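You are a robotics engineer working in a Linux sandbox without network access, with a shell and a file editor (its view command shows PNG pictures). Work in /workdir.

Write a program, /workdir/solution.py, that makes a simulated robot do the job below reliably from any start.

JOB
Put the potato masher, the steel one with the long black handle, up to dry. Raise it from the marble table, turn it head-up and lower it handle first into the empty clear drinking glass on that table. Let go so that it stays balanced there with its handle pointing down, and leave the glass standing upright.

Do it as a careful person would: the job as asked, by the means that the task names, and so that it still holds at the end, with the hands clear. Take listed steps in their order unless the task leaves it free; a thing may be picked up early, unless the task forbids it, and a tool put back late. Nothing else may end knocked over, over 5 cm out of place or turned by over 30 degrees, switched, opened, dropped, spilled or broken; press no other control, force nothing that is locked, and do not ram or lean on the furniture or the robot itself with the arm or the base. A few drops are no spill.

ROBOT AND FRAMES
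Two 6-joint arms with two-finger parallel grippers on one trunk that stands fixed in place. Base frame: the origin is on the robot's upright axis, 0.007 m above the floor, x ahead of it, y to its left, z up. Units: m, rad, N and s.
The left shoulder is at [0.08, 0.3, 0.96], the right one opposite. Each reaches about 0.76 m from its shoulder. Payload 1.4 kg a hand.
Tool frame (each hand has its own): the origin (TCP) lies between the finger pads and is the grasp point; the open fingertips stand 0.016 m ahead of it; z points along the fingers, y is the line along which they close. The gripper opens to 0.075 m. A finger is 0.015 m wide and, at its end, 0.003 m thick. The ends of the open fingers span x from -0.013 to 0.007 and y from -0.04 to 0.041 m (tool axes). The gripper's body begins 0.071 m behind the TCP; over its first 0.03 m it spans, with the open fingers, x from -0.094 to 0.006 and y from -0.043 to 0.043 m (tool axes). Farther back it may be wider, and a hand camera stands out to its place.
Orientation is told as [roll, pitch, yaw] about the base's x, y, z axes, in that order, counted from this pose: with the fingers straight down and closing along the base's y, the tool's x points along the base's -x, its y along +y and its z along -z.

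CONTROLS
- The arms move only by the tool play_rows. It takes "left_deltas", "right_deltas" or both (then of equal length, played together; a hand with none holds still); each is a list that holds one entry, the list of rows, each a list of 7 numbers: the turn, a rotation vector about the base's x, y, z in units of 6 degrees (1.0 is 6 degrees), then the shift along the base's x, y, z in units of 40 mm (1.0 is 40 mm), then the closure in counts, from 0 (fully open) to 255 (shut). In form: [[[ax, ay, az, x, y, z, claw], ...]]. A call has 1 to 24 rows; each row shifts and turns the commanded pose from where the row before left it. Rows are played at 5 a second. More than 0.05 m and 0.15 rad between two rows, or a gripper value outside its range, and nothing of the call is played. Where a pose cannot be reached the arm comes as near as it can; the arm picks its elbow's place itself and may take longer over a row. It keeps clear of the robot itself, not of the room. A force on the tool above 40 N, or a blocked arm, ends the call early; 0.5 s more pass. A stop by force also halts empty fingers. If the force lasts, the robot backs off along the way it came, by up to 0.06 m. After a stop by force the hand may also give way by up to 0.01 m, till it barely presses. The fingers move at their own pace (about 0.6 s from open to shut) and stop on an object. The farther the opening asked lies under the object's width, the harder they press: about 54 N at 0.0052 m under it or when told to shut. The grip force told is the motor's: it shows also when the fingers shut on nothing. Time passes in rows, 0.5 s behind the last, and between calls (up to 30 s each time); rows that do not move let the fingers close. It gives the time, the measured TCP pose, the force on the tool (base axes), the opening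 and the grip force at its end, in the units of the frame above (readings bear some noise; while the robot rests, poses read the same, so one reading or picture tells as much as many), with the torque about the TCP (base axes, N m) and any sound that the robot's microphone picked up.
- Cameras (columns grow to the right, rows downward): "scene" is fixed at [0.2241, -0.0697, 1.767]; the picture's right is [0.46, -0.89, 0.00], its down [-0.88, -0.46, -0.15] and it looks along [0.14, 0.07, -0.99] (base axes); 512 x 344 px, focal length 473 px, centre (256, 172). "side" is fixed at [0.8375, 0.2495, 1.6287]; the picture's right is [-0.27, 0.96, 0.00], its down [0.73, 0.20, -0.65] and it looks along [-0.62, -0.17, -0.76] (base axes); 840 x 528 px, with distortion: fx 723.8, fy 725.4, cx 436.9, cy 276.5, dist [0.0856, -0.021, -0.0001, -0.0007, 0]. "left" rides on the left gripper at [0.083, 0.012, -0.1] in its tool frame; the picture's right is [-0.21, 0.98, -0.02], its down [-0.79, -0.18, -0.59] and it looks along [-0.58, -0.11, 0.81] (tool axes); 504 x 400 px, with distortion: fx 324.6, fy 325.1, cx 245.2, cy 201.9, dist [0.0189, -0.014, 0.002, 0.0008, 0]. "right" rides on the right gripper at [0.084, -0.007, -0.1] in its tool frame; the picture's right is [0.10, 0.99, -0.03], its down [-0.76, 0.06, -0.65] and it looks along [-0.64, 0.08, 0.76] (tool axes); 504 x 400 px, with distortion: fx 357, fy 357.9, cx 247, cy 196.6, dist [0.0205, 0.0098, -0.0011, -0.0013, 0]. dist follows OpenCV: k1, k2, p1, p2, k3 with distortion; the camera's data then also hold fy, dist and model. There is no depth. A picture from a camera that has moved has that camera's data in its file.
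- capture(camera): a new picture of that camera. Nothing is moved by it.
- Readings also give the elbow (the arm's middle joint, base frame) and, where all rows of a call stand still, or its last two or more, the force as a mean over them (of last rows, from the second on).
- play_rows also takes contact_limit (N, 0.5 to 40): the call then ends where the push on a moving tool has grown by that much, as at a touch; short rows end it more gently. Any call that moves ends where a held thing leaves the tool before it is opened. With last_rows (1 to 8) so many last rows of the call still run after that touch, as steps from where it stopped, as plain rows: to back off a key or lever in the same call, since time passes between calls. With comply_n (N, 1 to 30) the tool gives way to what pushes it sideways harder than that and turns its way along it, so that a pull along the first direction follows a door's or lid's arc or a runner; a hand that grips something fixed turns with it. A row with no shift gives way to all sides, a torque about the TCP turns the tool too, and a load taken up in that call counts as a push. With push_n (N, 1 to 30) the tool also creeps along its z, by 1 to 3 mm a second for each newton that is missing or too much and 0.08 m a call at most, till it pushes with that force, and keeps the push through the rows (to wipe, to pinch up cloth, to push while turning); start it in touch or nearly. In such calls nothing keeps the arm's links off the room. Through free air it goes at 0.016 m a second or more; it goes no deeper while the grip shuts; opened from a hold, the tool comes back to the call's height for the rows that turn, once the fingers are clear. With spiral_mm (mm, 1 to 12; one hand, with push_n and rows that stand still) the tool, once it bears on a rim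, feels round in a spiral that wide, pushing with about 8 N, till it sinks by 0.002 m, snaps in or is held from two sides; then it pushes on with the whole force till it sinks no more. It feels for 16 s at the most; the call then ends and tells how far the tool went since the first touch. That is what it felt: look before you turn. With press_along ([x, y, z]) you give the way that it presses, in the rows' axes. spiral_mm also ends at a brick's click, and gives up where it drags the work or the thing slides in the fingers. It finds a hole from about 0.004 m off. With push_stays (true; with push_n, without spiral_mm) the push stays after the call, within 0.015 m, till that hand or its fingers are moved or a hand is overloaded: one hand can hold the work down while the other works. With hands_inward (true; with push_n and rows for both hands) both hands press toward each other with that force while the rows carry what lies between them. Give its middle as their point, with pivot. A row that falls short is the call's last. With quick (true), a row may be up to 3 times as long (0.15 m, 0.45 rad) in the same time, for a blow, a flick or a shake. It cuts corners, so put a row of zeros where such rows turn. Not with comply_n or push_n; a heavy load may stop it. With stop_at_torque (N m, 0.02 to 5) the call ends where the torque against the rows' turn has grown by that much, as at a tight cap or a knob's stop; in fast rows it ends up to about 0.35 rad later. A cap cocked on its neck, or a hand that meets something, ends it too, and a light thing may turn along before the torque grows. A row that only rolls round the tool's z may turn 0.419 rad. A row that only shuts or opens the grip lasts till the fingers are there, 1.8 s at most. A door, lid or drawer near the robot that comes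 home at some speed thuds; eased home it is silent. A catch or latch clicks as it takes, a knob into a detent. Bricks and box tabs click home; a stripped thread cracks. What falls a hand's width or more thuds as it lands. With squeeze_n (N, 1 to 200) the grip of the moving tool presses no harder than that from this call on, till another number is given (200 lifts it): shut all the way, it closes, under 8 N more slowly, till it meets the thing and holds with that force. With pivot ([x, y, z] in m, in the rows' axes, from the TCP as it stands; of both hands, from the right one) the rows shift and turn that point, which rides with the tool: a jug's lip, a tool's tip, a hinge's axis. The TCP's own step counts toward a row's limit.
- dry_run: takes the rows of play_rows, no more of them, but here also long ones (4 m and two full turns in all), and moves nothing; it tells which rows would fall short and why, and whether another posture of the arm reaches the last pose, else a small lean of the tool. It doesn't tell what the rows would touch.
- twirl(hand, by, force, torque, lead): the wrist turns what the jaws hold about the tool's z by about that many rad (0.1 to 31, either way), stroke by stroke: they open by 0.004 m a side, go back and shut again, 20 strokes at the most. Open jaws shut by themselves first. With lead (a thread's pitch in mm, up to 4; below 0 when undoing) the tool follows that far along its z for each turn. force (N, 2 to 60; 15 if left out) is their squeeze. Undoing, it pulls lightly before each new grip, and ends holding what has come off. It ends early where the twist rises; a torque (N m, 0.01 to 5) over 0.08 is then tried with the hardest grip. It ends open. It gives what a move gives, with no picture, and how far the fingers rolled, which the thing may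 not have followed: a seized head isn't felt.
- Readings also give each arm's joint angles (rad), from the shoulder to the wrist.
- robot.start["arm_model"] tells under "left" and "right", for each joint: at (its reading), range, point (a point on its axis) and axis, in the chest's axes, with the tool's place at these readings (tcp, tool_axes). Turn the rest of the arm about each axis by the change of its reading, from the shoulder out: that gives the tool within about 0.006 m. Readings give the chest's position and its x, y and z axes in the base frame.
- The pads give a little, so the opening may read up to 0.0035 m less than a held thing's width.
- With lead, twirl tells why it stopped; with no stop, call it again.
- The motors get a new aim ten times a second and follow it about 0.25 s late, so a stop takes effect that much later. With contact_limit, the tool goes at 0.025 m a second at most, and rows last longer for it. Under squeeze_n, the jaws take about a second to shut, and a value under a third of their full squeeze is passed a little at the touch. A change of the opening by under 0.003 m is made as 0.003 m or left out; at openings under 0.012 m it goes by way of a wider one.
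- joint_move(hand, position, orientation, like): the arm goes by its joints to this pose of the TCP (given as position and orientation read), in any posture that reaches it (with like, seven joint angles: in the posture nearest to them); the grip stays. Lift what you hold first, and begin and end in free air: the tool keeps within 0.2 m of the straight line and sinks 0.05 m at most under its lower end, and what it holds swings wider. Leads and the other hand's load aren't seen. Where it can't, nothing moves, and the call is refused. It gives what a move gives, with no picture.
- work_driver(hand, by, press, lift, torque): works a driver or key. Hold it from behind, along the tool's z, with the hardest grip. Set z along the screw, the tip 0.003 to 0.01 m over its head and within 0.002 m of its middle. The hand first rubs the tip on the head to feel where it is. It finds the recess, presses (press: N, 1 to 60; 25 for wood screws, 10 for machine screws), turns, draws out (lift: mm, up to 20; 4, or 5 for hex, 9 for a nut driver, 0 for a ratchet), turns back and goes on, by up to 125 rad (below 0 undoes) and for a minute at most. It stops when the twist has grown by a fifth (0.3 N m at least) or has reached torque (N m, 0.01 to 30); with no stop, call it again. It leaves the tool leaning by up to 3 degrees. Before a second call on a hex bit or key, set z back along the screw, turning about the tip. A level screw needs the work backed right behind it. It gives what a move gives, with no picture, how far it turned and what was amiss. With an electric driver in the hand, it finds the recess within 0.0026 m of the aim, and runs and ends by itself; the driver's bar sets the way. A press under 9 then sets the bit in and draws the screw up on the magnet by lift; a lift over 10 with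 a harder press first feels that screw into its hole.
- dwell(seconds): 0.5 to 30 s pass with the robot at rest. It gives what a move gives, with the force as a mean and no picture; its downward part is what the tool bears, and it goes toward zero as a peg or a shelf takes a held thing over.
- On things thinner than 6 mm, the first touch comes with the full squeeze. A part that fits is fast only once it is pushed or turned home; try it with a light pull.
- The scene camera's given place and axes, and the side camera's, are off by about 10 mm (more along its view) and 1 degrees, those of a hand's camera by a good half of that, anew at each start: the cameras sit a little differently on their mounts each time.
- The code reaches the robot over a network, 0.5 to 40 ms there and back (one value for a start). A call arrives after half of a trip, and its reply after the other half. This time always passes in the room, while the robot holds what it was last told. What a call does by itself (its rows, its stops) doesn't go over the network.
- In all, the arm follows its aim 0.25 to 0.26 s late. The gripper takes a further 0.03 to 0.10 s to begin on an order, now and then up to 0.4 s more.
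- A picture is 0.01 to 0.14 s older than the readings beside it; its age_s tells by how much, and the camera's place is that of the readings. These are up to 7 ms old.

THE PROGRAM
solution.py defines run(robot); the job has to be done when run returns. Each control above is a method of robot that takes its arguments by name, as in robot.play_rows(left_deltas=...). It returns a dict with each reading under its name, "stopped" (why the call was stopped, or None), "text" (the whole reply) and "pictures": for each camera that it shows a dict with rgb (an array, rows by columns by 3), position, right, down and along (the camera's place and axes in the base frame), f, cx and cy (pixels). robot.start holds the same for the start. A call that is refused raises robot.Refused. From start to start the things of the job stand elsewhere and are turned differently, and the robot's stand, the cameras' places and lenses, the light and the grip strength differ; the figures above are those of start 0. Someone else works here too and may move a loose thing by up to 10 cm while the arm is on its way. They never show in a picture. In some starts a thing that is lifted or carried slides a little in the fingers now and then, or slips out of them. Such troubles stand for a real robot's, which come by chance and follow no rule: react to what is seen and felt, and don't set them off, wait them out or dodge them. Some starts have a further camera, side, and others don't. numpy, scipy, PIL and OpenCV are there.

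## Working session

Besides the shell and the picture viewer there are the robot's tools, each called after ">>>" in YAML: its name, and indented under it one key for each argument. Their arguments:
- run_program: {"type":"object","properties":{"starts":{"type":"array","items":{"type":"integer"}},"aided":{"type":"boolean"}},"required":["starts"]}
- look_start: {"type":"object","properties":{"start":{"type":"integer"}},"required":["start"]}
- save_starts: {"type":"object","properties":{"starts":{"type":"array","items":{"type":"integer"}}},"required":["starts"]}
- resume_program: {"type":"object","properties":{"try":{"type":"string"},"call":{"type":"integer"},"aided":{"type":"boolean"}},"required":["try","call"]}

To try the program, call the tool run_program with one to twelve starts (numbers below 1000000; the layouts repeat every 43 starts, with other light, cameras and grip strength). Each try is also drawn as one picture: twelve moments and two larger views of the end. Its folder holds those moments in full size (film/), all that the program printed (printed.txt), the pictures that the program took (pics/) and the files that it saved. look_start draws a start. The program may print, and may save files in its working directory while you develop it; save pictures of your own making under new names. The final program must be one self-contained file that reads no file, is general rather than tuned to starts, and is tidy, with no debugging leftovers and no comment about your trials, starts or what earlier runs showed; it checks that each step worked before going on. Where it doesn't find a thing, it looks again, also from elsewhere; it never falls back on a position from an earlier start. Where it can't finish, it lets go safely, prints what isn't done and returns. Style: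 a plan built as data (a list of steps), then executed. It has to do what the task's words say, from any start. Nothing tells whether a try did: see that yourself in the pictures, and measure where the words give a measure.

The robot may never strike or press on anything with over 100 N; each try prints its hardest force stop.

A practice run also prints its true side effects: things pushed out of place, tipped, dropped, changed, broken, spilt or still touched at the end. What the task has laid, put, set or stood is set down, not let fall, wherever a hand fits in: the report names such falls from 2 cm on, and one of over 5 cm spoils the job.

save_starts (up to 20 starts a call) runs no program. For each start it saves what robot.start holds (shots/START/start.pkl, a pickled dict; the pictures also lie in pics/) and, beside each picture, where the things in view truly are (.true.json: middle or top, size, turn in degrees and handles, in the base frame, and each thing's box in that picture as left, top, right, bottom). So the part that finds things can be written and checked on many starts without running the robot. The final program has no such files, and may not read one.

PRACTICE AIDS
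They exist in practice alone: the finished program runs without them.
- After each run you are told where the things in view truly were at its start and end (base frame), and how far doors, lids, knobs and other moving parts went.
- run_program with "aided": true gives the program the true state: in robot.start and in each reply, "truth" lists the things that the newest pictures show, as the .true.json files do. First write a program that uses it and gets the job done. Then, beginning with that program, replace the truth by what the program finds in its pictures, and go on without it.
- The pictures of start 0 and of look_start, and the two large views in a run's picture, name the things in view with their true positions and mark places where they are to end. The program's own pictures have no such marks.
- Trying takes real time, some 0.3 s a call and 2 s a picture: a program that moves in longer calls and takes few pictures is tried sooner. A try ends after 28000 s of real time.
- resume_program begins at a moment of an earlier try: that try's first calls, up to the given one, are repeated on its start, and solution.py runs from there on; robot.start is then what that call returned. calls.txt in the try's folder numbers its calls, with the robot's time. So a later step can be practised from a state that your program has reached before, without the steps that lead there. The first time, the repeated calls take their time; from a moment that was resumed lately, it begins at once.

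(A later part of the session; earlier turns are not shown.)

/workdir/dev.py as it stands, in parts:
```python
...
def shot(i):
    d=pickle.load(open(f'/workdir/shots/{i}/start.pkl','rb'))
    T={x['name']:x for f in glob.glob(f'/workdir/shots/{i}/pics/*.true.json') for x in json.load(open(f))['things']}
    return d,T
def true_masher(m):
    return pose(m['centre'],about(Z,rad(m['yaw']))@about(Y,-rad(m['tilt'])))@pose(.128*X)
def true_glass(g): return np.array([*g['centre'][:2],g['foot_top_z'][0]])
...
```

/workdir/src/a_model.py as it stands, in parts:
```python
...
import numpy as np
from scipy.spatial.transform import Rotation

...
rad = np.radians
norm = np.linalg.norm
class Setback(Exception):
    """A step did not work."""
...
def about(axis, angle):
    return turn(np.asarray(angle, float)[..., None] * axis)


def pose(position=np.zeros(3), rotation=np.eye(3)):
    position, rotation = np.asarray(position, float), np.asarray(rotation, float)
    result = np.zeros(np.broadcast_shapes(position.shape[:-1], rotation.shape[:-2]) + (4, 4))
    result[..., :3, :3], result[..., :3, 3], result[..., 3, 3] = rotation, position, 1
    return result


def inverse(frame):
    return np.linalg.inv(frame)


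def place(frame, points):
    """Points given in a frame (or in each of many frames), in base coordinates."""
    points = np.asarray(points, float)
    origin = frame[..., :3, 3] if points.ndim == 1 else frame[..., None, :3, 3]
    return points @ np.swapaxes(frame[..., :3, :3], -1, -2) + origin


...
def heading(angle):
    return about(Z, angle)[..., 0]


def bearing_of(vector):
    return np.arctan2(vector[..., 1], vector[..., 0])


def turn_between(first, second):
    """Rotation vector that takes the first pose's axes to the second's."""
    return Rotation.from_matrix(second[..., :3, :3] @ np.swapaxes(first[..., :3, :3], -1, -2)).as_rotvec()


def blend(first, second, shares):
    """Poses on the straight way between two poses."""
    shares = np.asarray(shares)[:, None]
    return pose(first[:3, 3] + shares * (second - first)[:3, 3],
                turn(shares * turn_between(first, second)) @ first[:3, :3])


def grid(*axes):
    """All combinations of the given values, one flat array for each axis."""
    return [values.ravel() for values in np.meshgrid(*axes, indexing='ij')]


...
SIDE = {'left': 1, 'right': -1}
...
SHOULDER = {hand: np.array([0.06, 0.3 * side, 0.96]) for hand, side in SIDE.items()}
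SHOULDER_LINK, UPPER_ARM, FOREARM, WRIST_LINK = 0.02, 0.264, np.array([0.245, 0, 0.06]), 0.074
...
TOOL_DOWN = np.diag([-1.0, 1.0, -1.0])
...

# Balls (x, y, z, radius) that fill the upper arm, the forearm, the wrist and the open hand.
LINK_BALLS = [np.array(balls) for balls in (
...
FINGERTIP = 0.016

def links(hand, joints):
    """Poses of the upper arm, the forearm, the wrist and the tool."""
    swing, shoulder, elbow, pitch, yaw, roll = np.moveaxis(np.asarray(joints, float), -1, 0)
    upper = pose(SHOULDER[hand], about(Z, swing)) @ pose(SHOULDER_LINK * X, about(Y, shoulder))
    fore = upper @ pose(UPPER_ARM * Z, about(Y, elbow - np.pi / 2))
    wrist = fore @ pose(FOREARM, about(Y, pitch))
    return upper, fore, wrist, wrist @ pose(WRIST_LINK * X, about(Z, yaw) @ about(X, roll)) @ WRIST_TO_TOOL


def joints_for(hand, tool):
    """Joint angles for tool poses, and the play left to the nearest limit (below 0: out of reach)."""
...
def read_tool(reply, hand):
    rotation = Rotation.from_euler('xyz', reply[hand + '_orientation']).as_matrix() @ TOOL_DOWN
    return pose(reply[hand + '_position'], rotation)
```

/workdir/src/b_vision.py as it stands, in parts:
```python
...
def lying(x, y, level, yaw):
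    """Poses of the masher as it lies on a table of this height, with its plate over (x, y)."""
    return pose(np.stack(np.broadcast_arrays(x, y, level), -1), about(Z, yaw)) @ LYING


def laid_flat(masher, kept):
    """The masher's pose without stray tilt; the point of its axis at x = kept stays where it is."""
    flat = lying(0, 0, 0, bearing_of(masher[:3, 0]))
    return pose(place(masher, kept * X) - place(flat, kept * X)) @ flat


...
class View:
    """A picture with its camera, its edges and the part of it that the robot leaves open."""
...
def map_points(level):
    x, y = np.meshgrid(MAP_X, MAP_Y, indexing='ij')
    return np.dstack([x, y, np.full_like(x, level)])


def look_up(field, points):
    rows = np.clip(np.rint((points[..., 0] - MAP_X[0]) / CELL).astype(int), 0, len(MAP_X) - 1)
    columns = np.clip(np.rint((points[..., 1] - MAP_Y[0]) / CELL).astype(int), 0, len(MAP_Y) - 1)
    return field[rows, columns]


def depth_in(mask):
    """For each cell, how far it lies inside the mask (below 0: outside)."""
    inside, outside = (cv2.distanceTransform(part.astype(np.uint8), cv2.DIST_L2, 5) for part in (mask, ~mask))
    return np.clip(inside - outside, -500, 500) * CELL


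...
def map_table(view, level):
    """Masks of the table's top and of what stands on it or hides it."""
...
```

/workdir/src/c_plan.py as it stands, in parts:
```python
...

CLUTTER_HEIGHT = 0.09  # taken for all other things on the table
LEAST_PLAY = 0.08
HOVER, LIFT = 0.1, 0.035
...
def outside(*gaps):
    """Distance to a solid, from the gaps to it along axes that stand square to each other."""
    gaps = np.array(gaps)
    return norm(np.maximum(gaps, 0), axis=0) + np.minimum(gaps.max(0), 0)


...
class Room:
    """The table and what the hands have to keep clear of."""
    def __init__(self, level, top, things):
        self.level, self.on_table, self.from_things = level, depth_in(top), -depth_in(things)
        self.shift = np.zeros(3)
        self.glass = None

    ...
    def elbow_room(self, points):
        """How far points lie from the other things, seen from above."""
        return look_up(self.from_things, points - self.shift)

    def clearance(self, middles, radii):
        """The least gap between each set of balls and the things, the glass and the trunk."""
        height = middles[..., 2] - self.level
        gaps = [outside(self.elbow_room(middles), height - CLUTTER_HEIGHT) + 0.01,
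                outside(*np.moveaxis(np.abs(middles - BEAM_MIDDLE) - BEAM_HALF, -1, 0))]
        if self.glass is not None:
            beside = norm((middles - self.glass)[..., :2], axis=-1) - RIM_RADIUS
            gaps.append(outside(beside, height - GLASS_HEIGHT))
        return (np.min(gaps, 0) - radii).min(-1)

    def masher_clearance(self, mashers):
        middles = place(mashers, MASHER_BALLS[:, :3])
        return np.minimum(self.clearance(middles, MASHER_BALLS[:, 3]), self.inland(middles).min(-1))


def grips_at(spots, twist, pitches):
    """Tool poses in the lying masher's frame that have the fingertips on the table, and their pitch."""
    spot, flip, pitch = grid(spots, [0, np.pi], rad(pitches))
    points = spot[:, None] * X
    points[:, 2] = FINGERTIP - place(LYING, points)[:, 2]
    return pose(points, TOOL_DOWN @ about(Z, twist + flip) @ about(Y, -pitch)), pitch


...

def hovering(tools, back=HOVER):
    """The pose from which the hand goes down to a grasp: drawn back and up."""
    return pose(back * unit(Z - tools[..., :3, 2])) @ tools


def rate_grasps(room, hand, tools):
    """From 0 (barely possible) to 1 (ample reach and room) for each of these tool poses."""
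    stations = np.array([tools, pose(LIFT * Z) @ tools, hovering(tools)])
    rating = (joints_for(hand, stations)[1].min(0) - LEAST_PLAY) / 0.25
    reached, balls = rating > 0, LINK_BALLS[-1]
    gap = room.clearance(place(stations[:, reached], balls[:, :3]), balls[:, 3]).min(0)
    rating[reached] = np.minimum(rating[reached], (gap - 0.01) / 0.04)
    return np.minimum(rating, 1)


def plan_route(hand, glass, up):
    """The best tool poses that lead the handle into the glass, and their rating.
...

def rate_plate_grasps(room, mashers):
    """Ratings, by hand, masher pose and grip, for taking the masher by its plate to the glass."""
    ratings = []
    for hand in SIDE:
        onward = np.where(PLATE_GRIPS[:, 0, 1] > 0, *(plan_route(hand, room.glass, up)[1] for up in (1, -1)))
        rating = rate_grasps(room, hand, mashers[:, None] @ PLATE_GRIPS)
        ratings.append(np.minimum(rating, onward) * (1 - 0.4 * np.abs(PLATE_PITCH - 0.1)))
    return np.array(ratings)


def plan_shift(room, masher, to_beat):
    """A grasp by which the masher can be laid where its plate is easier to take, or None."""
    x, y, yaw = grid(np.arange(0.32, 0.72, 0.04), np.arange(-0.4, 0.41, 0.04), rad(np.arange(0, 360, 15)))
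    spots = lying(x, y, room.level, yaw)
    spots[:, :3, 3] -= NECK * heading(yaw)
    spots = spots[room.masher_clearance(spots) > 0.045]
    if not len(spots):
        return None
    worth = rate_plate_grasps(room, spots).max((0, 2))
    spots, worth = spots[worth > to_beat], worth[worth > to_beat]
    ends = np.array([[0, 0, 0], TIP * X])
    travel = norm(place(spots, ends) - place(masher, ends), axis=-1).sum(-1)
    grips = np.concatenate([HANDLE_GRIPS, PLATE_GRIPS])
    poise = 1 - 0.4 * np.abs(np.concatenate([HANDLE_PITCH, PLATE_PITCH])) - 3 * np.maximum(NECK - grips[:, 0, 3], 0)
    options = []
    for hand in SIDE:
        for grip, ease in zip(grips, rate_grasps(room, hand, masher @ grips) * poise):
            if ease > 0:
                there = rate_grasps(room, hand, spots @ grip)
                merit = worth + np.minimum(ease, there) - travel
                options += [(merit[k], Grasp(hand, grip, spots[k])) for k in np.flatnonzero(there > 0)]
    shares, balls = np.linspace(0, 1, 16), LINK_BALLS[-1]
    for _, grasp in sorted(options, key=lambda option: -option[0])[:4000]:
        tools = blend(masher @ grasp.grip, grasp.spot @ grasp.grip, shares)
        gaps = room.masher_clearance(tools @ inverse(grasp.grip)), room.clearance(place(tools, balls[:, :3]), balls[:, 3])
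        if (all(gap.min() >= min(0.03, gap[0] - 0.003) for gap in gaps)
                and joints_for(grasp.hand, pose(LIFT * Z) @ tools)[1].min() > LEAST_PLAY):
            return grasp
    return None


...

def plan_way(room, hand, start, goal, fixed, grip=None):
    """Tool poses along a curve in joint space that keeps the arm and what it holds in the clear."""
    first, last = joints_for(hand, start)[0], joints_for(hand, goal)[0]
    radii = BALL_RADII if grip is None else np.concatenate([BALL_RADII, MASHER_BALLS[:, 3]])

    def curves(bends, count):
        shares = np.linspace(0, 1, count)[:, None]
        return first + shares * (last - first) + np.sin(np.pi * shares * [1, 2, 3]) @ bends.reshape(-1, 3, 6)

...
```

View /workdir/tmp/a.png

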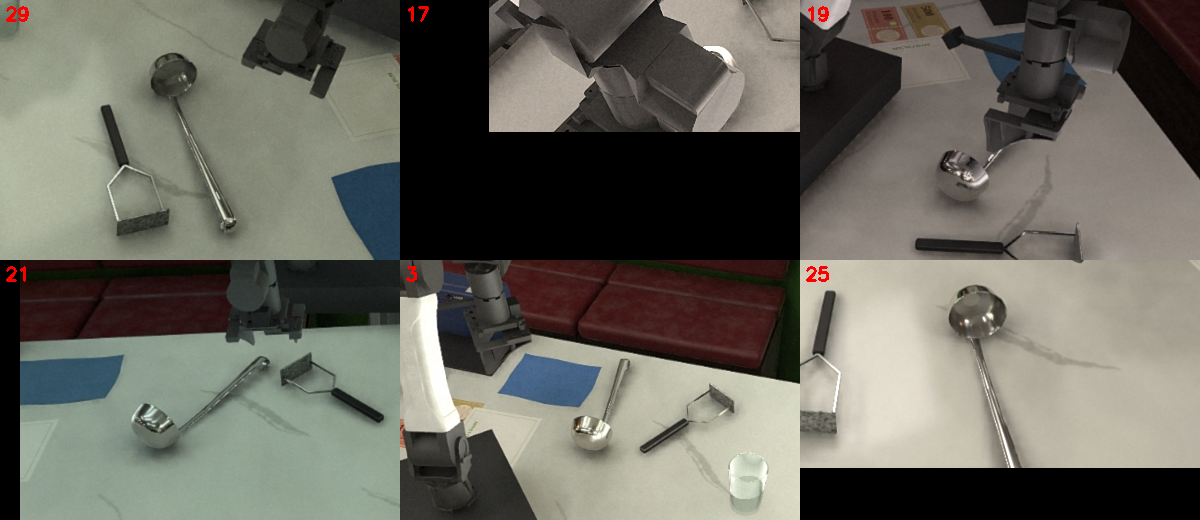

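```bash
cd /workdir && python - <<'E'
s=open('src/c_plan.py').read()
s=s.replace('''CLUTTER_HEIGHT = 0.09  # taken for all other things on the table
''','''SLIM_HEIGHT, BULKY_HEIGHT = 0.03, 0.09  # other things are taken to be about as high as they are wide
''')
s=s.replace('''        self.shift = np.zeros(3)
''','''        self.from_bulky = -depth_in(self.from_things < -0.021) - 0.024
        self.shift = np.zeros(3)
''')
s=s.replace('''[outside(self.elbow_room(middles), height - CLUTTER_HEIGHT) + 0.01,
''','''[outside(self.elbow_room(middles), height - SLIM_HEIGHT) + 0.01,
                outside(look_up(self.from_bulky, middles - self.shift), height - BULKY_HEIGHT) + 0.01,
''')
old=s[s.index("def grips_at"):s.index("def hovering")]
new='''Grips = namedtuple('Grips', 'held skew poise')
Grasp = namedtuple('Grasp', 'hand approach held spot')  # spot: where to lay the masher, or None for the glass


def grips_at(spots, across, pitches, rolls=(0,), skews=(0,)):
    """Ways to hold the lying masher with the fingertips on the table.

    Held is the tool's pose in the masher's frame. Skew is how the masher turns to that pose as the
    fingers close on it askew. Poise rates how plain the grip is.
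    """
    spot, flip, pitch, roll, skew = grid(spots, [0, np.pi], rad(pitches), rad(rolls), rad(skews))
    points = spot[:, None] * X
    points[:, 2] = FINGERTIP + 0.012 * np.abs(roll) - place(LYING, points)[:, 2]
    held = pose(points, about(X, roll) @ TOOL_DOWN @ about(Z, across + flip) @ about(Y, -pitch))
    overhang = np.maximum(NECK - spot, 0)
    poise = 1 - 0.4 * np.abs(pitch - 0.1) - 0.7 * np.abs(skew) - (0.7 + 6 * overhang) * np.abs(roll) - 2 * overhang
    return Grips(held, pose(points, about(Z, skew)) @ pose(-points), np.maximum(poise, 0.02))


PLATE_GRIPS = grips_at([0.0], np.pi / 2, [-10, 0, 10, 20, 30, 38])
SHIFT_GRIPS = Grips(*map(np.concatenate, zip(
    grips_at([-0.122, -0.15, -0.18, -0.205], 0, [-20, -10, 0, 10, 20, 28, 36], [0, -12, 12, -24, 24], [0, -20, 20]),
    grips_at([0.0], np.pi / 2, [-10, 0, 10, 20, 30, 38], [0], [0, -20, 20]))))


'''
s=s.replace(old,new)
s=s.replace("reached, balls = rating > 0, LINK_BALLS[-1]\n    gap = room.clearance(place(stations[:, reached], balls[:, :3]), balls[:, 3]).min(0)","reached = rating > 0\n    gap = room.hand_clearance(stations[:, reached]).min(0)")
s=s.replace('''    def masher_clearance''','''    def hand_clearance(self, tools):
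        return self.clearance(place(tools, GRASPING_HAND[:, :3]), GRASPING_HAND[:, 3])

    def masher_clearance''')
old=s[s.index("def rate_plate_grasps"):s.index("def plan_way")]
new='''def rate_plate_grasps(room, mashers):
    """Ratings, by hand, masher pose and grip, for taking the masher by its plate to the glass."""
    ratings = []
    for hand in SIDE:
        onward = np.where(PLATE_GRIPS.held[:, 0, 1] > 0, *(plan_route(hand, room.glass, up)[1] for up in (1, -1)))
        rating = rate_grasps(room, hand, mashers[:, None] @ PLATE_GRIPS.held)
        ratings.append(np.minimum(rating, onward) * PLATE_GRIPS.poise)
    return np.array(ratings)


def plan_shift(room, masher, to_beat):
    """A grasp by which the masher can be laid where its plate is easier to take, or None.

    If one shift cannot bring it to such a spot, it is brought nearer to one.
    """
    x, y, yaw = grid(np.arange(0.3, 0.72, 0.035), np.arange(-0.42, 0.43, 0.035), rad(np.arange(0, 360, 15)))
    spots = lying(x, y, room.level, yaw)
    spots[:, :3, 3] -= NECK * heading(yaw)
    spots = spots[room.masher_clearance(spots) > 0.04]
    worth = rate_plate_grasps(room, spots).max((0, 2))
    if not (worth > to_beat).any():
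        return None
    ends = place(np.concatenate([[masher], spots]), [[0, 0, 0], TIP * X]).reshape(-1, 6)
    travel = norm(ends[1:] - ends[0], axis=1)
    remaining = KDTree(ends[1:][worth > to_beat]).query(ends)[0]
    worth = np.where(worth > to_beat, worth, -2 - 5 * remaining[1:]) - 1.4 * travel
    useful = remaining[1:] <= max(remaining[0] - 0.04, 0)
    spots, worth = spots[useful], worth[useful]
    options = []
    for hand in SIDE:
        ease = rate_grasps(room, hand, masher @ SHIFT_GRIPS.skew @ SHIFT_GRIPS.held)
        for k in np.argsort(-ease * SHIFT_GRIPS.poise)[:min(40, (ease > 0).sum())]:
            held, skew, poise = (values[k] for values in SHIFT_GRIPS)
            there = rate_grasps(room, hand, spots @ held)
            merit = worth + 1.5 * poise * np.minimum(ease[k], there)
            options += [(merit[j], Grasp(hand, skew @ held, held, spots[j])) for j in np.flatnonzero(there > 0)]
    for _, grasp in sorted(options, key=lambda option: -option[0]):
        tools = blend(masher @ grasp.approach, grasp.spot @ grasp.held, np.linspace(0, 1, 16))
        gaps = room.masher_clearance(tools @ inverse(grasp.held)), room.hand_clearance(tools)
        if (gaps[0].min() >= min(0.03, room.masher_clearance(masher) - 0.003)
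                and gaps[1].min() >= min(0.03, gaps[1][0] - 0.003)
                and joints_for(grasp.hand, pose(LIFT * Z) @ tools)[1].min() > LEAST_PLAY):
            return grasp
    return None


def plan_grasp(room, masher):
    """The next grasp: by the plate if that leads to the glass with ease, else one that shifts the masher."""
    ratings = rate_plate_grasps(room, masher[None])[:, 0]
    hand, grip = np.unravel_index(ratings.argmax(), ratings.shape)
    held, rating = PLATE_GRIPS.held[grip], ratings.max()
    direct = Grasp(list(SIDE)[hand], held, held, None) if rating > 0 else None
    grasp = direct if rating > 0.45 else plan_shift(room, masher, max(rating + 0.2, 0) if direct else 0) or direct
    if grasp is None:
        raise Setback('no hand can take the masher to the glass')
    return grasp


'''
s=s.replace(old,new)
open('src/c_plan.py','w').write(s)
s=open('src/a_model.py').read()
s=s.replace("from scipy.spatial.transform","from scipy.spatial import KDTree\nfrom scipy.spatial.transform")
old=s[s.index("# Balls (x"):s.index("def links")]
new='''FINGERTIP, WIDE_OPEN, GRASP_OPENING = 0.016, 0.075, 0.052


def hand_balls(opening):
    """Balls (x, y, z, radius) that fill the hand and its camera."""
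    finger = np.array([[-0.07, 0.024, -0.066, 0.018], [-0.04, 0.022, -0.053, 0.019], [-0.008, 0.022, -0.055, 0.019],
                       [-0.028, 0.013, -0.028, 0.012], [-0.004, 0.013, -0.024, 0.012], [-0.003, 0.003, 0.006, 0.01]])
    half = np.vstack([finger + [0, opening / 2, 0, 0], [[-0.075, 0.03, -0.08, 0.028], [-0.015, 0.03, -0.08, 0.028]]])
    middle = [[-0.044, 0, -0.175, 0.036], [-0.044, 0, -0.125, 0.036], [0.02, 0, -0.12, 0.02],
              [0.055, 0, -0.12, 0.015], [0.088, 0, -0.116, 0.022]]
    return np.vstack([middle, half, half * [1, -1, 1, 1]])


GRASPING_HAND = hand_balls(GRASP_OPENING)
LINK_BALLS = [np.array([[0, 0, 0.09, 0.045], [0, 0, 0.18, 0.045], [0, 0, 0.264, 0.06]]),
              np.array([[0.04, 0, 0.05, 0.055], [0.11, 0, 0.06, 0.042], [0.18, 0, 0.06, 0.042], [*FOREARM, 0.045]]),
              np.array([[0.03, 0, 0.04, 0.04], [0.074, 0, 0.045, 0.04]]),
              hand_balls(WIDE_OPEN)]
BALL_RADII = np.concatenate([balls[:, 3] for balls in LINK_BALLS])


'''
s=s.replace("\n"+old,new)
open('src/a_model.py','w').write(s)
E
cat > tmp/t3.py <<'E'
exec(open('/workdir/dev.py').read())
rng=np.random.default_rng(int(sys.argv[1])); N=int(sys.argv[2]); stats={}
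for i in range(33):
    d,T=shot(i)
    tools={h:read_tool(d,h) for h in SIDE}
    v=View('scene',d['pictures']['scene'],tools,1.0)
    top,things=map_table(v,.76); P=map_points(.76)
    M0=laid_flat(true_masher(T['potato masher']),0); gt=true_glass(T['juice glass'])
    things[:]=False
    if 'ladle' in T:
        l=T['ladle']; Q=(P-l['centre'])@about(Z,rad(l['yaw'])); things=((abs(Q[...,0])<.155)&(abs(Q[...,1])<.015))|(np.hypot(Q[...,0]-.12,Q[...,1])<.045)
    top=depth_in(top)>-.03
    room=Room(gt[2],top,things); room.glass=gt
    for n in range(N):
      Mt=M0
      while n:
        c=place(M0,-.16*X)*[1,1,0]; Mt=pose(c+[*rng.normal(0,.025,2),0],about(Z,rng.uniform(0,6.3)))@pose(-c)@M0
        if room.masher_clearance(Mt)>.025: break
      txt=f'{i}.{n} h {place(Mt,-.16*X)[:2]} yaw {np.degrees(bearing_of(Mt[:3,0])):.0f} g {gt[:2]} rad {[round(float(norm((place(Mt,-.16*X)-SHOULDER[h])[:2])),2) for h in SIDE]}'; t0=time.time()
      try:
        for k in range(4):
          g=plan_grasp(room,Mt)
          if g.spot is None: break
          txt+=f' | {g.hand[0]} x{g.held[0,3]:.2f} p{np.degrees(np.arccos(-g.held[2,2])):.0f} r{np.degrees(np.arcsin(g.held[2,1])):.0f} s{np.degrees(turn_between(g.held,g.approach)[2]):.0f} e{rate_grasps(room,g.hand,(Mt@g.approach)[None])[0]:.2f}'; Mt=g.spot
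      except Setback as e: txt+=' FAIL'; k='fail'
      stats[k]=stats.get(k,0)+1
      if k not in(0,1) or (n==0 and k): print(txt,'%.1fs'%(time.time()-t0),flush=True)
print(stats)
E
python tmp/t3.py 0 10
```

```text
2.0 h [0.392 0.196] yaw -172 g [ 0.485 -0.061] rad [0.35, 0.6] | l x-0.12 p0 r0 s0 e0.97 0.4s
3.0 h [0.483 0.346] yaw 11 g [0.531 0.11 ] rad [0.43, 0.77] | l x-0.12 p16 r12 s0 e1.00 0.5s
9.0 h [0.389 0.11 ] yaw 179 g [ 0.635 -0.103] rad [0.38, 0.53] | l x-0.12 p0 r0 s0 e1.00 0.7s
11.0 h [ 0.585 -0.022] yaw -24 g [ 0.499 -0.238] rad [0.62, 0.59] | r x-0.12 p36 r24 s0 e1.00 0.5s
12.5 h [ 0.692 -0.028] yaw 108 g [0.543 0.041] rad [0.71, 0.69] FAIL 0.4s
13.0 h [0.643 0.234] yaw 72 g [0.637 0.031] rad [0.59, 0.79] | l x-0.12 p26 r-24 s0 e1.00 0.3s
14.0 h [0.711 0.014] yaw -157 g [ 0.461 -0.02 ] rad [0.71, 0.72] FAIL 0.2s
14.1 h [0.724 0.037] yaw 150 g [ 0.461 -0.02 ] rad [0.71, 0.75] FAIL 0.2s
14.2 h [0.715 0.045] yaw -154 g [ 0.461 -0.02 ] rad [0.7, 0.74] FAIL 0.2s
14.3 h [0.698 0.022] yaw -167 g [ 0.461 -0.02 ] rad [0.7, 0.71] FAIL 0.2s
14.4 h [ 0.697 -0.001] yaw 15 g [ 0.461 -0.02 ] rad [0.7, 0.7] FAIL 0.2s
14.5 h [ 0.714 -0.017] yaw -20 g [ 0.461 -0.02 ] rad [0.73, 0.71] FAIL 0.2s
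14.6 h [0.748 0.001] yaw -5 g [ 0.461 -0.02 ] rad [0.75, 0.75] FAIL 0.2s
14.8 h [0.703 0.033] yaw -147 g [ 0.461 -0.02 ] rad [0.7, 0.72] FAIL 0.2s
16.0 h [0.569 0.034] yaw -31 g [ 0.461 -0.119] rad [0.57, 0.61] | l x-0.12 p36 r0 s0 e1.00 0.4s
18.0 h [0.588 0.051] yaw 134 g [ 0.719 -0.103] rad [0.58, 0.63] | l x0.00 p10 r0 s0 e1.00 0.1s
20.0 h [0.657 0.111] yaw -37 g [ 0.583 -0.045] rad [0.63, 0.72] | l x-0.18 p36 r0 s0 e0.75 0.3s
20.1 h [0.673 0.122] yaw 102 g [ 0.583 -0.045] rad [0.64, 0.74] | l x-0.12 p42 r24 s0 e0.23 | l x0.00 p38 r0 s20 e0.50 1.3s
20.4 h [0.69  0.097] yaw 86 g [ 0.583 -0.045] rad [0.66, 0.74] | l x-0.12 p42 r24 s20 e0.01 | l x0.00 p38 r0 s20 e0.50 0.4s
21.0 h [ 0.461 -0.156] yaw -130 g [0.718 0.1  ] rad [0.61, 0.43] | r x-0.12 p10 r0 s0 e1.00 0.7s
24.0 h [0.612 0.347] yaw 10 g [ 0.598 -0.113] rad [0.55, 0.85] | l x-0.12 p28 r0 s0 e0.77 0.6s
25.0 h [0.636 0.071] yaw 32 g [ 0.534 -0.25 ] rad [0.62, 0.69] | l x-0.12 p42 r-24 s0 e1.00 0.5s
26.0 h [0.72  0.203] yaw -1 g [0.563 0.031] rad [0.67, 0.83] | l x-0.20 p36 r0 s0 e0.87 0.3s
26.4 h [0.712 0.229] yaw -92 g [0.563 0.031] rad [0.66, 0.84] FAIL 0.2s
26.5 h [0.76  0.217] yaw 61 g [0.563 0.031] rad [0.7, 0.87] FAIL 0.2s
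26.6 h [0.791 0.258] yaw -61 g [0.563 0.031] rad [0.73, 0.92] FAIL 0.2s
26.8 h [0.724 0.215] yaw -113 g [0.563 0.031] rad [0.67, 0.84] FAIL 0.2s
29.0 h [0.6 0.1] yaw 48 g [ 0.511 -0.206] rad [0.58, 0.67] | l x-0.15 p24 r-24 s0 e0.48 0.3s
{0: 167, 1: 148, 'fail': 13, 2: 2}
```

```bash
cd /workdir && python - <<'E'
s=open('src/c_plan.py').read()
s=s.replace('''    spot, flip, pitch, roll, skew = grid(spots, [0, np.pi], rad(pitches), rad(rolls), rad(skews))
    points = spot[:, None] * X
''','''    spot, flip, pitch, roll, skew = grid(range(len(spots)), [0, np.pi], rad(pitches), rad(rolls), rad(skews))
    points = np.array(spots)[spot] @ [X, Y]
''')
s=s.replace("    overhang = np.maximum(NECK - spot, 0)\n","    overhang = np.maximum(NECK - points[:, 0], 0)\n")
s=s.replace("    return Grips(held, pose(points","    poise *= 1 - 14 * np.abs(points[:, 1])\n    return Grips(held, pose(points")
old=s[s.index("PLATE_GRIPS = "):s.index("def hovering")]
s=s.replace(old,'''PITCHES, ROLLS, SKEWS = [-10, 0, 10, 20, 29, 37], [0, -12, 12, -24, 24], [0, -20, 20]
PLATE_GRIPS = grips_at([(0, 0)], np.pi / 2, PITCHES)
SHIFT_GRIPS = Grips(*map(np.concatenate, zip(
    grips_at([(0, 0)], np.pi / 2, PITCHES, skews=SKEWS),
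    grips_at([(-0.122, 0), (-0.15, 0), (-0.18, 0), (-0.205, 0)], 0, PITCHES, ROLLS, SKEWS),
    grips_at([(-0.05, -WIRE_SPREAD), (-0.05, WIRE_SPREAD)], 0, PITCHES[1:], ROLLS, SKEWS))))


''')
open('src/c_plan.py','w').write(s)
E
python tmp/t3.py 0 10 | grep -v '^[0-9]\.0'; python - <<'E'
import pickle,glob
seen=set()
for f in sorted(glob.glob('/workdir/runs/*/log.pkl')):
    for n,_,o in pickle.load(open(f,'rb'))[1:]:
        if n.startswith('play'):
            import re
            for l in o['text'].split('\n'):
                k=re.sub(r'[-\d.]+','#',l)[:60]
                if k not in seen: seen.add(k); print(l[:400])
E
```

```text
11.0 h [ 0.585 -0.022] yaw -24 g [ 0.499 -0.238] rad [0.62, 0.59] | l x-0.15 p37 r0 s0 e0.88 0.5s
11.8 h [ 0.588 -0.   ] yaw 30 g [ 0.499 -0.238] rad [0.61, 0.61] | r x-0.15 p37 r0 s0 e1.00 | r x-0.12 p37 r0 s0 e1.00 0.8s
12.5 h [ 0.692 -0.028] yaw 108 g [0.543 0.041] rad [0.71, 0.69] FAIL 0.3s
13.0 h [0.643 0.234] yaw 72 g [0.637 0.031] rad [0.59, 0.79] | l x-0.12 p26 r-24 s0 e1.00 0.3s
14.0 h [0.711 0.014] yaw -157 g [ 0.461 -0.02 ] rad [0.71, 0.72] | r x-0.05 p39 r-12 s20 e0.47 0.2s
14.5 h [ 0.714 -0.017] yaw -20 g [ 0.461 -0.02 ] rad [0.73, 0.71] FAIL 0.2s
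14.6 h [0.748 0.001] yaw -5 g [ 0.461 -0.02 ] rad [0.75, 0.75] FAIL 0.2s
16.0 h [0.569 0.034] yaw -31 g [ 0.461 -0.119] rad [0.57, 0.61] | l x-0.18 p20 r0 s0 e1.00 0.4s
18.0 h [0.588 0.051] yaw 134 g [ 0.719 -0.103] rad [0.58, 0.63] | l x0.00 p10 r0 s0 e1.00 0.1s
20.0 h [0.657 0.111] yaw -37 g [ 0.583 -0.045] rad [0.63, 0.72] | l x-0.15 p39 r12 s0 e0.91 0.3s
21.0 h [ 0.461 -0.156] yaw -130 g [0.718 0.1  ] rad [0.61, 0.43] | r x-0.12 p10 r0 s0 e1.00 0.7s
24.0 h [0.612 0.347] yaw 10 g [ 0.598 -0.113] rad [0.55, 0.85] | l x-0.12 p29 r0 s0 e0.80 0.6s
25.0 h [0.636 0.071] yaw 32 g [ 0.534 -0.25 ] rad [0.62, 0.69] | l x-0.12 p43 r-24 s0 e1.00 0.5s
26.0 h [0.72  0.203] yaw -1 g [0.563 0.031] rad [0.67, 0.83] | l x-0.20 p37 r0 s0 e1.00 0.3s
26.5 h [0.76  0.217] yaw 61 g [0.563 0.031] rad [0.7, 0.87] FAIL 0.1s
26.6 h [0.791 0.258] yaw -61 g [0.563 0.031] rad [0.73, 0.92] FAIL 0.1s
29.0 h [0.6 0.1] yaw 48 g [ 0.511 -0.206] rad [0.58, 0.67] | l x-0.05 p43 r-24 s0 e0.46 0.2s
{0: 166, 1: 158, 2: 1, 'fail': 5}
clock: 1.0
left_position: [0.3953, 0.2985, 0.9299]
left_orientation: [0.005, 0.017, -0.014]
left_contact_force: [-3.6, 0.3, -2.9]
left_ft_torque: [-0.05, -0.02, -0.02]
left_width: 0.075
left_finger_force: 0.1
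left_joint angles: [0.009, 0.442, 0.0, 1.484, 1.232, 1.576, -0.005]
left_elbow: [0.193, 0.299, 1.1991]
right_position: [0.3933, -0.302, 0.8841]
right_orientation: [-0.007, 0.016, 0.004]
right_contact_force: [-0.3, 0.2, -0.8]
right_ft_torque: [0.02, 0.03, 0.01]
right_width: 0.075
right_finger_force: 0.0
right_joint angles: [-0.002, 0.469, 0.0, 1.63, 1.058, 1.578, -0.005]
right_elbow: [0.199, -0.3, 1.1959]
left joints allow a turn about the tool's z of: [2.094, -2.094]
chest position: [-0.0001, 0.0, 0.9601]
chest axes: [[1.0, 0.0, 0.0], [0.0, 1.0, 0.0], [0.0, 0.0, 1.0]]
stopped in row 8 (left hand): the force on the tool changed by as much as was asked; the commanded pose now lies on the row's line, as far along as the tool got
left_mean force: [-1.21, 0.86, 0.06]
right_mean force: [0.09, -0.07, -0.24]
heard: thud
stopped in row 3 (left hand): the held thing left the tool; the commanded pose is now the measured one
right joints allow a turn about the tool's z of: [3.142, -1.222]
left hand out of reach, approached as far as the arm can: row 9 (row 9: joint 4 at its end (1 is at the shoulder); short by 0.014 m and 0.0 rad)
right hand out of reach, approached as far as the arm can: row 8 (row 8: joint 4 at its end (1 is at the shoulder); short by 0.017 m and 0.0 rad)
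stopped in row 5 (right hand): the force on the tool changed by as much as was asked; the commanded pose now lies on the row's line, as far along as the tool got
```

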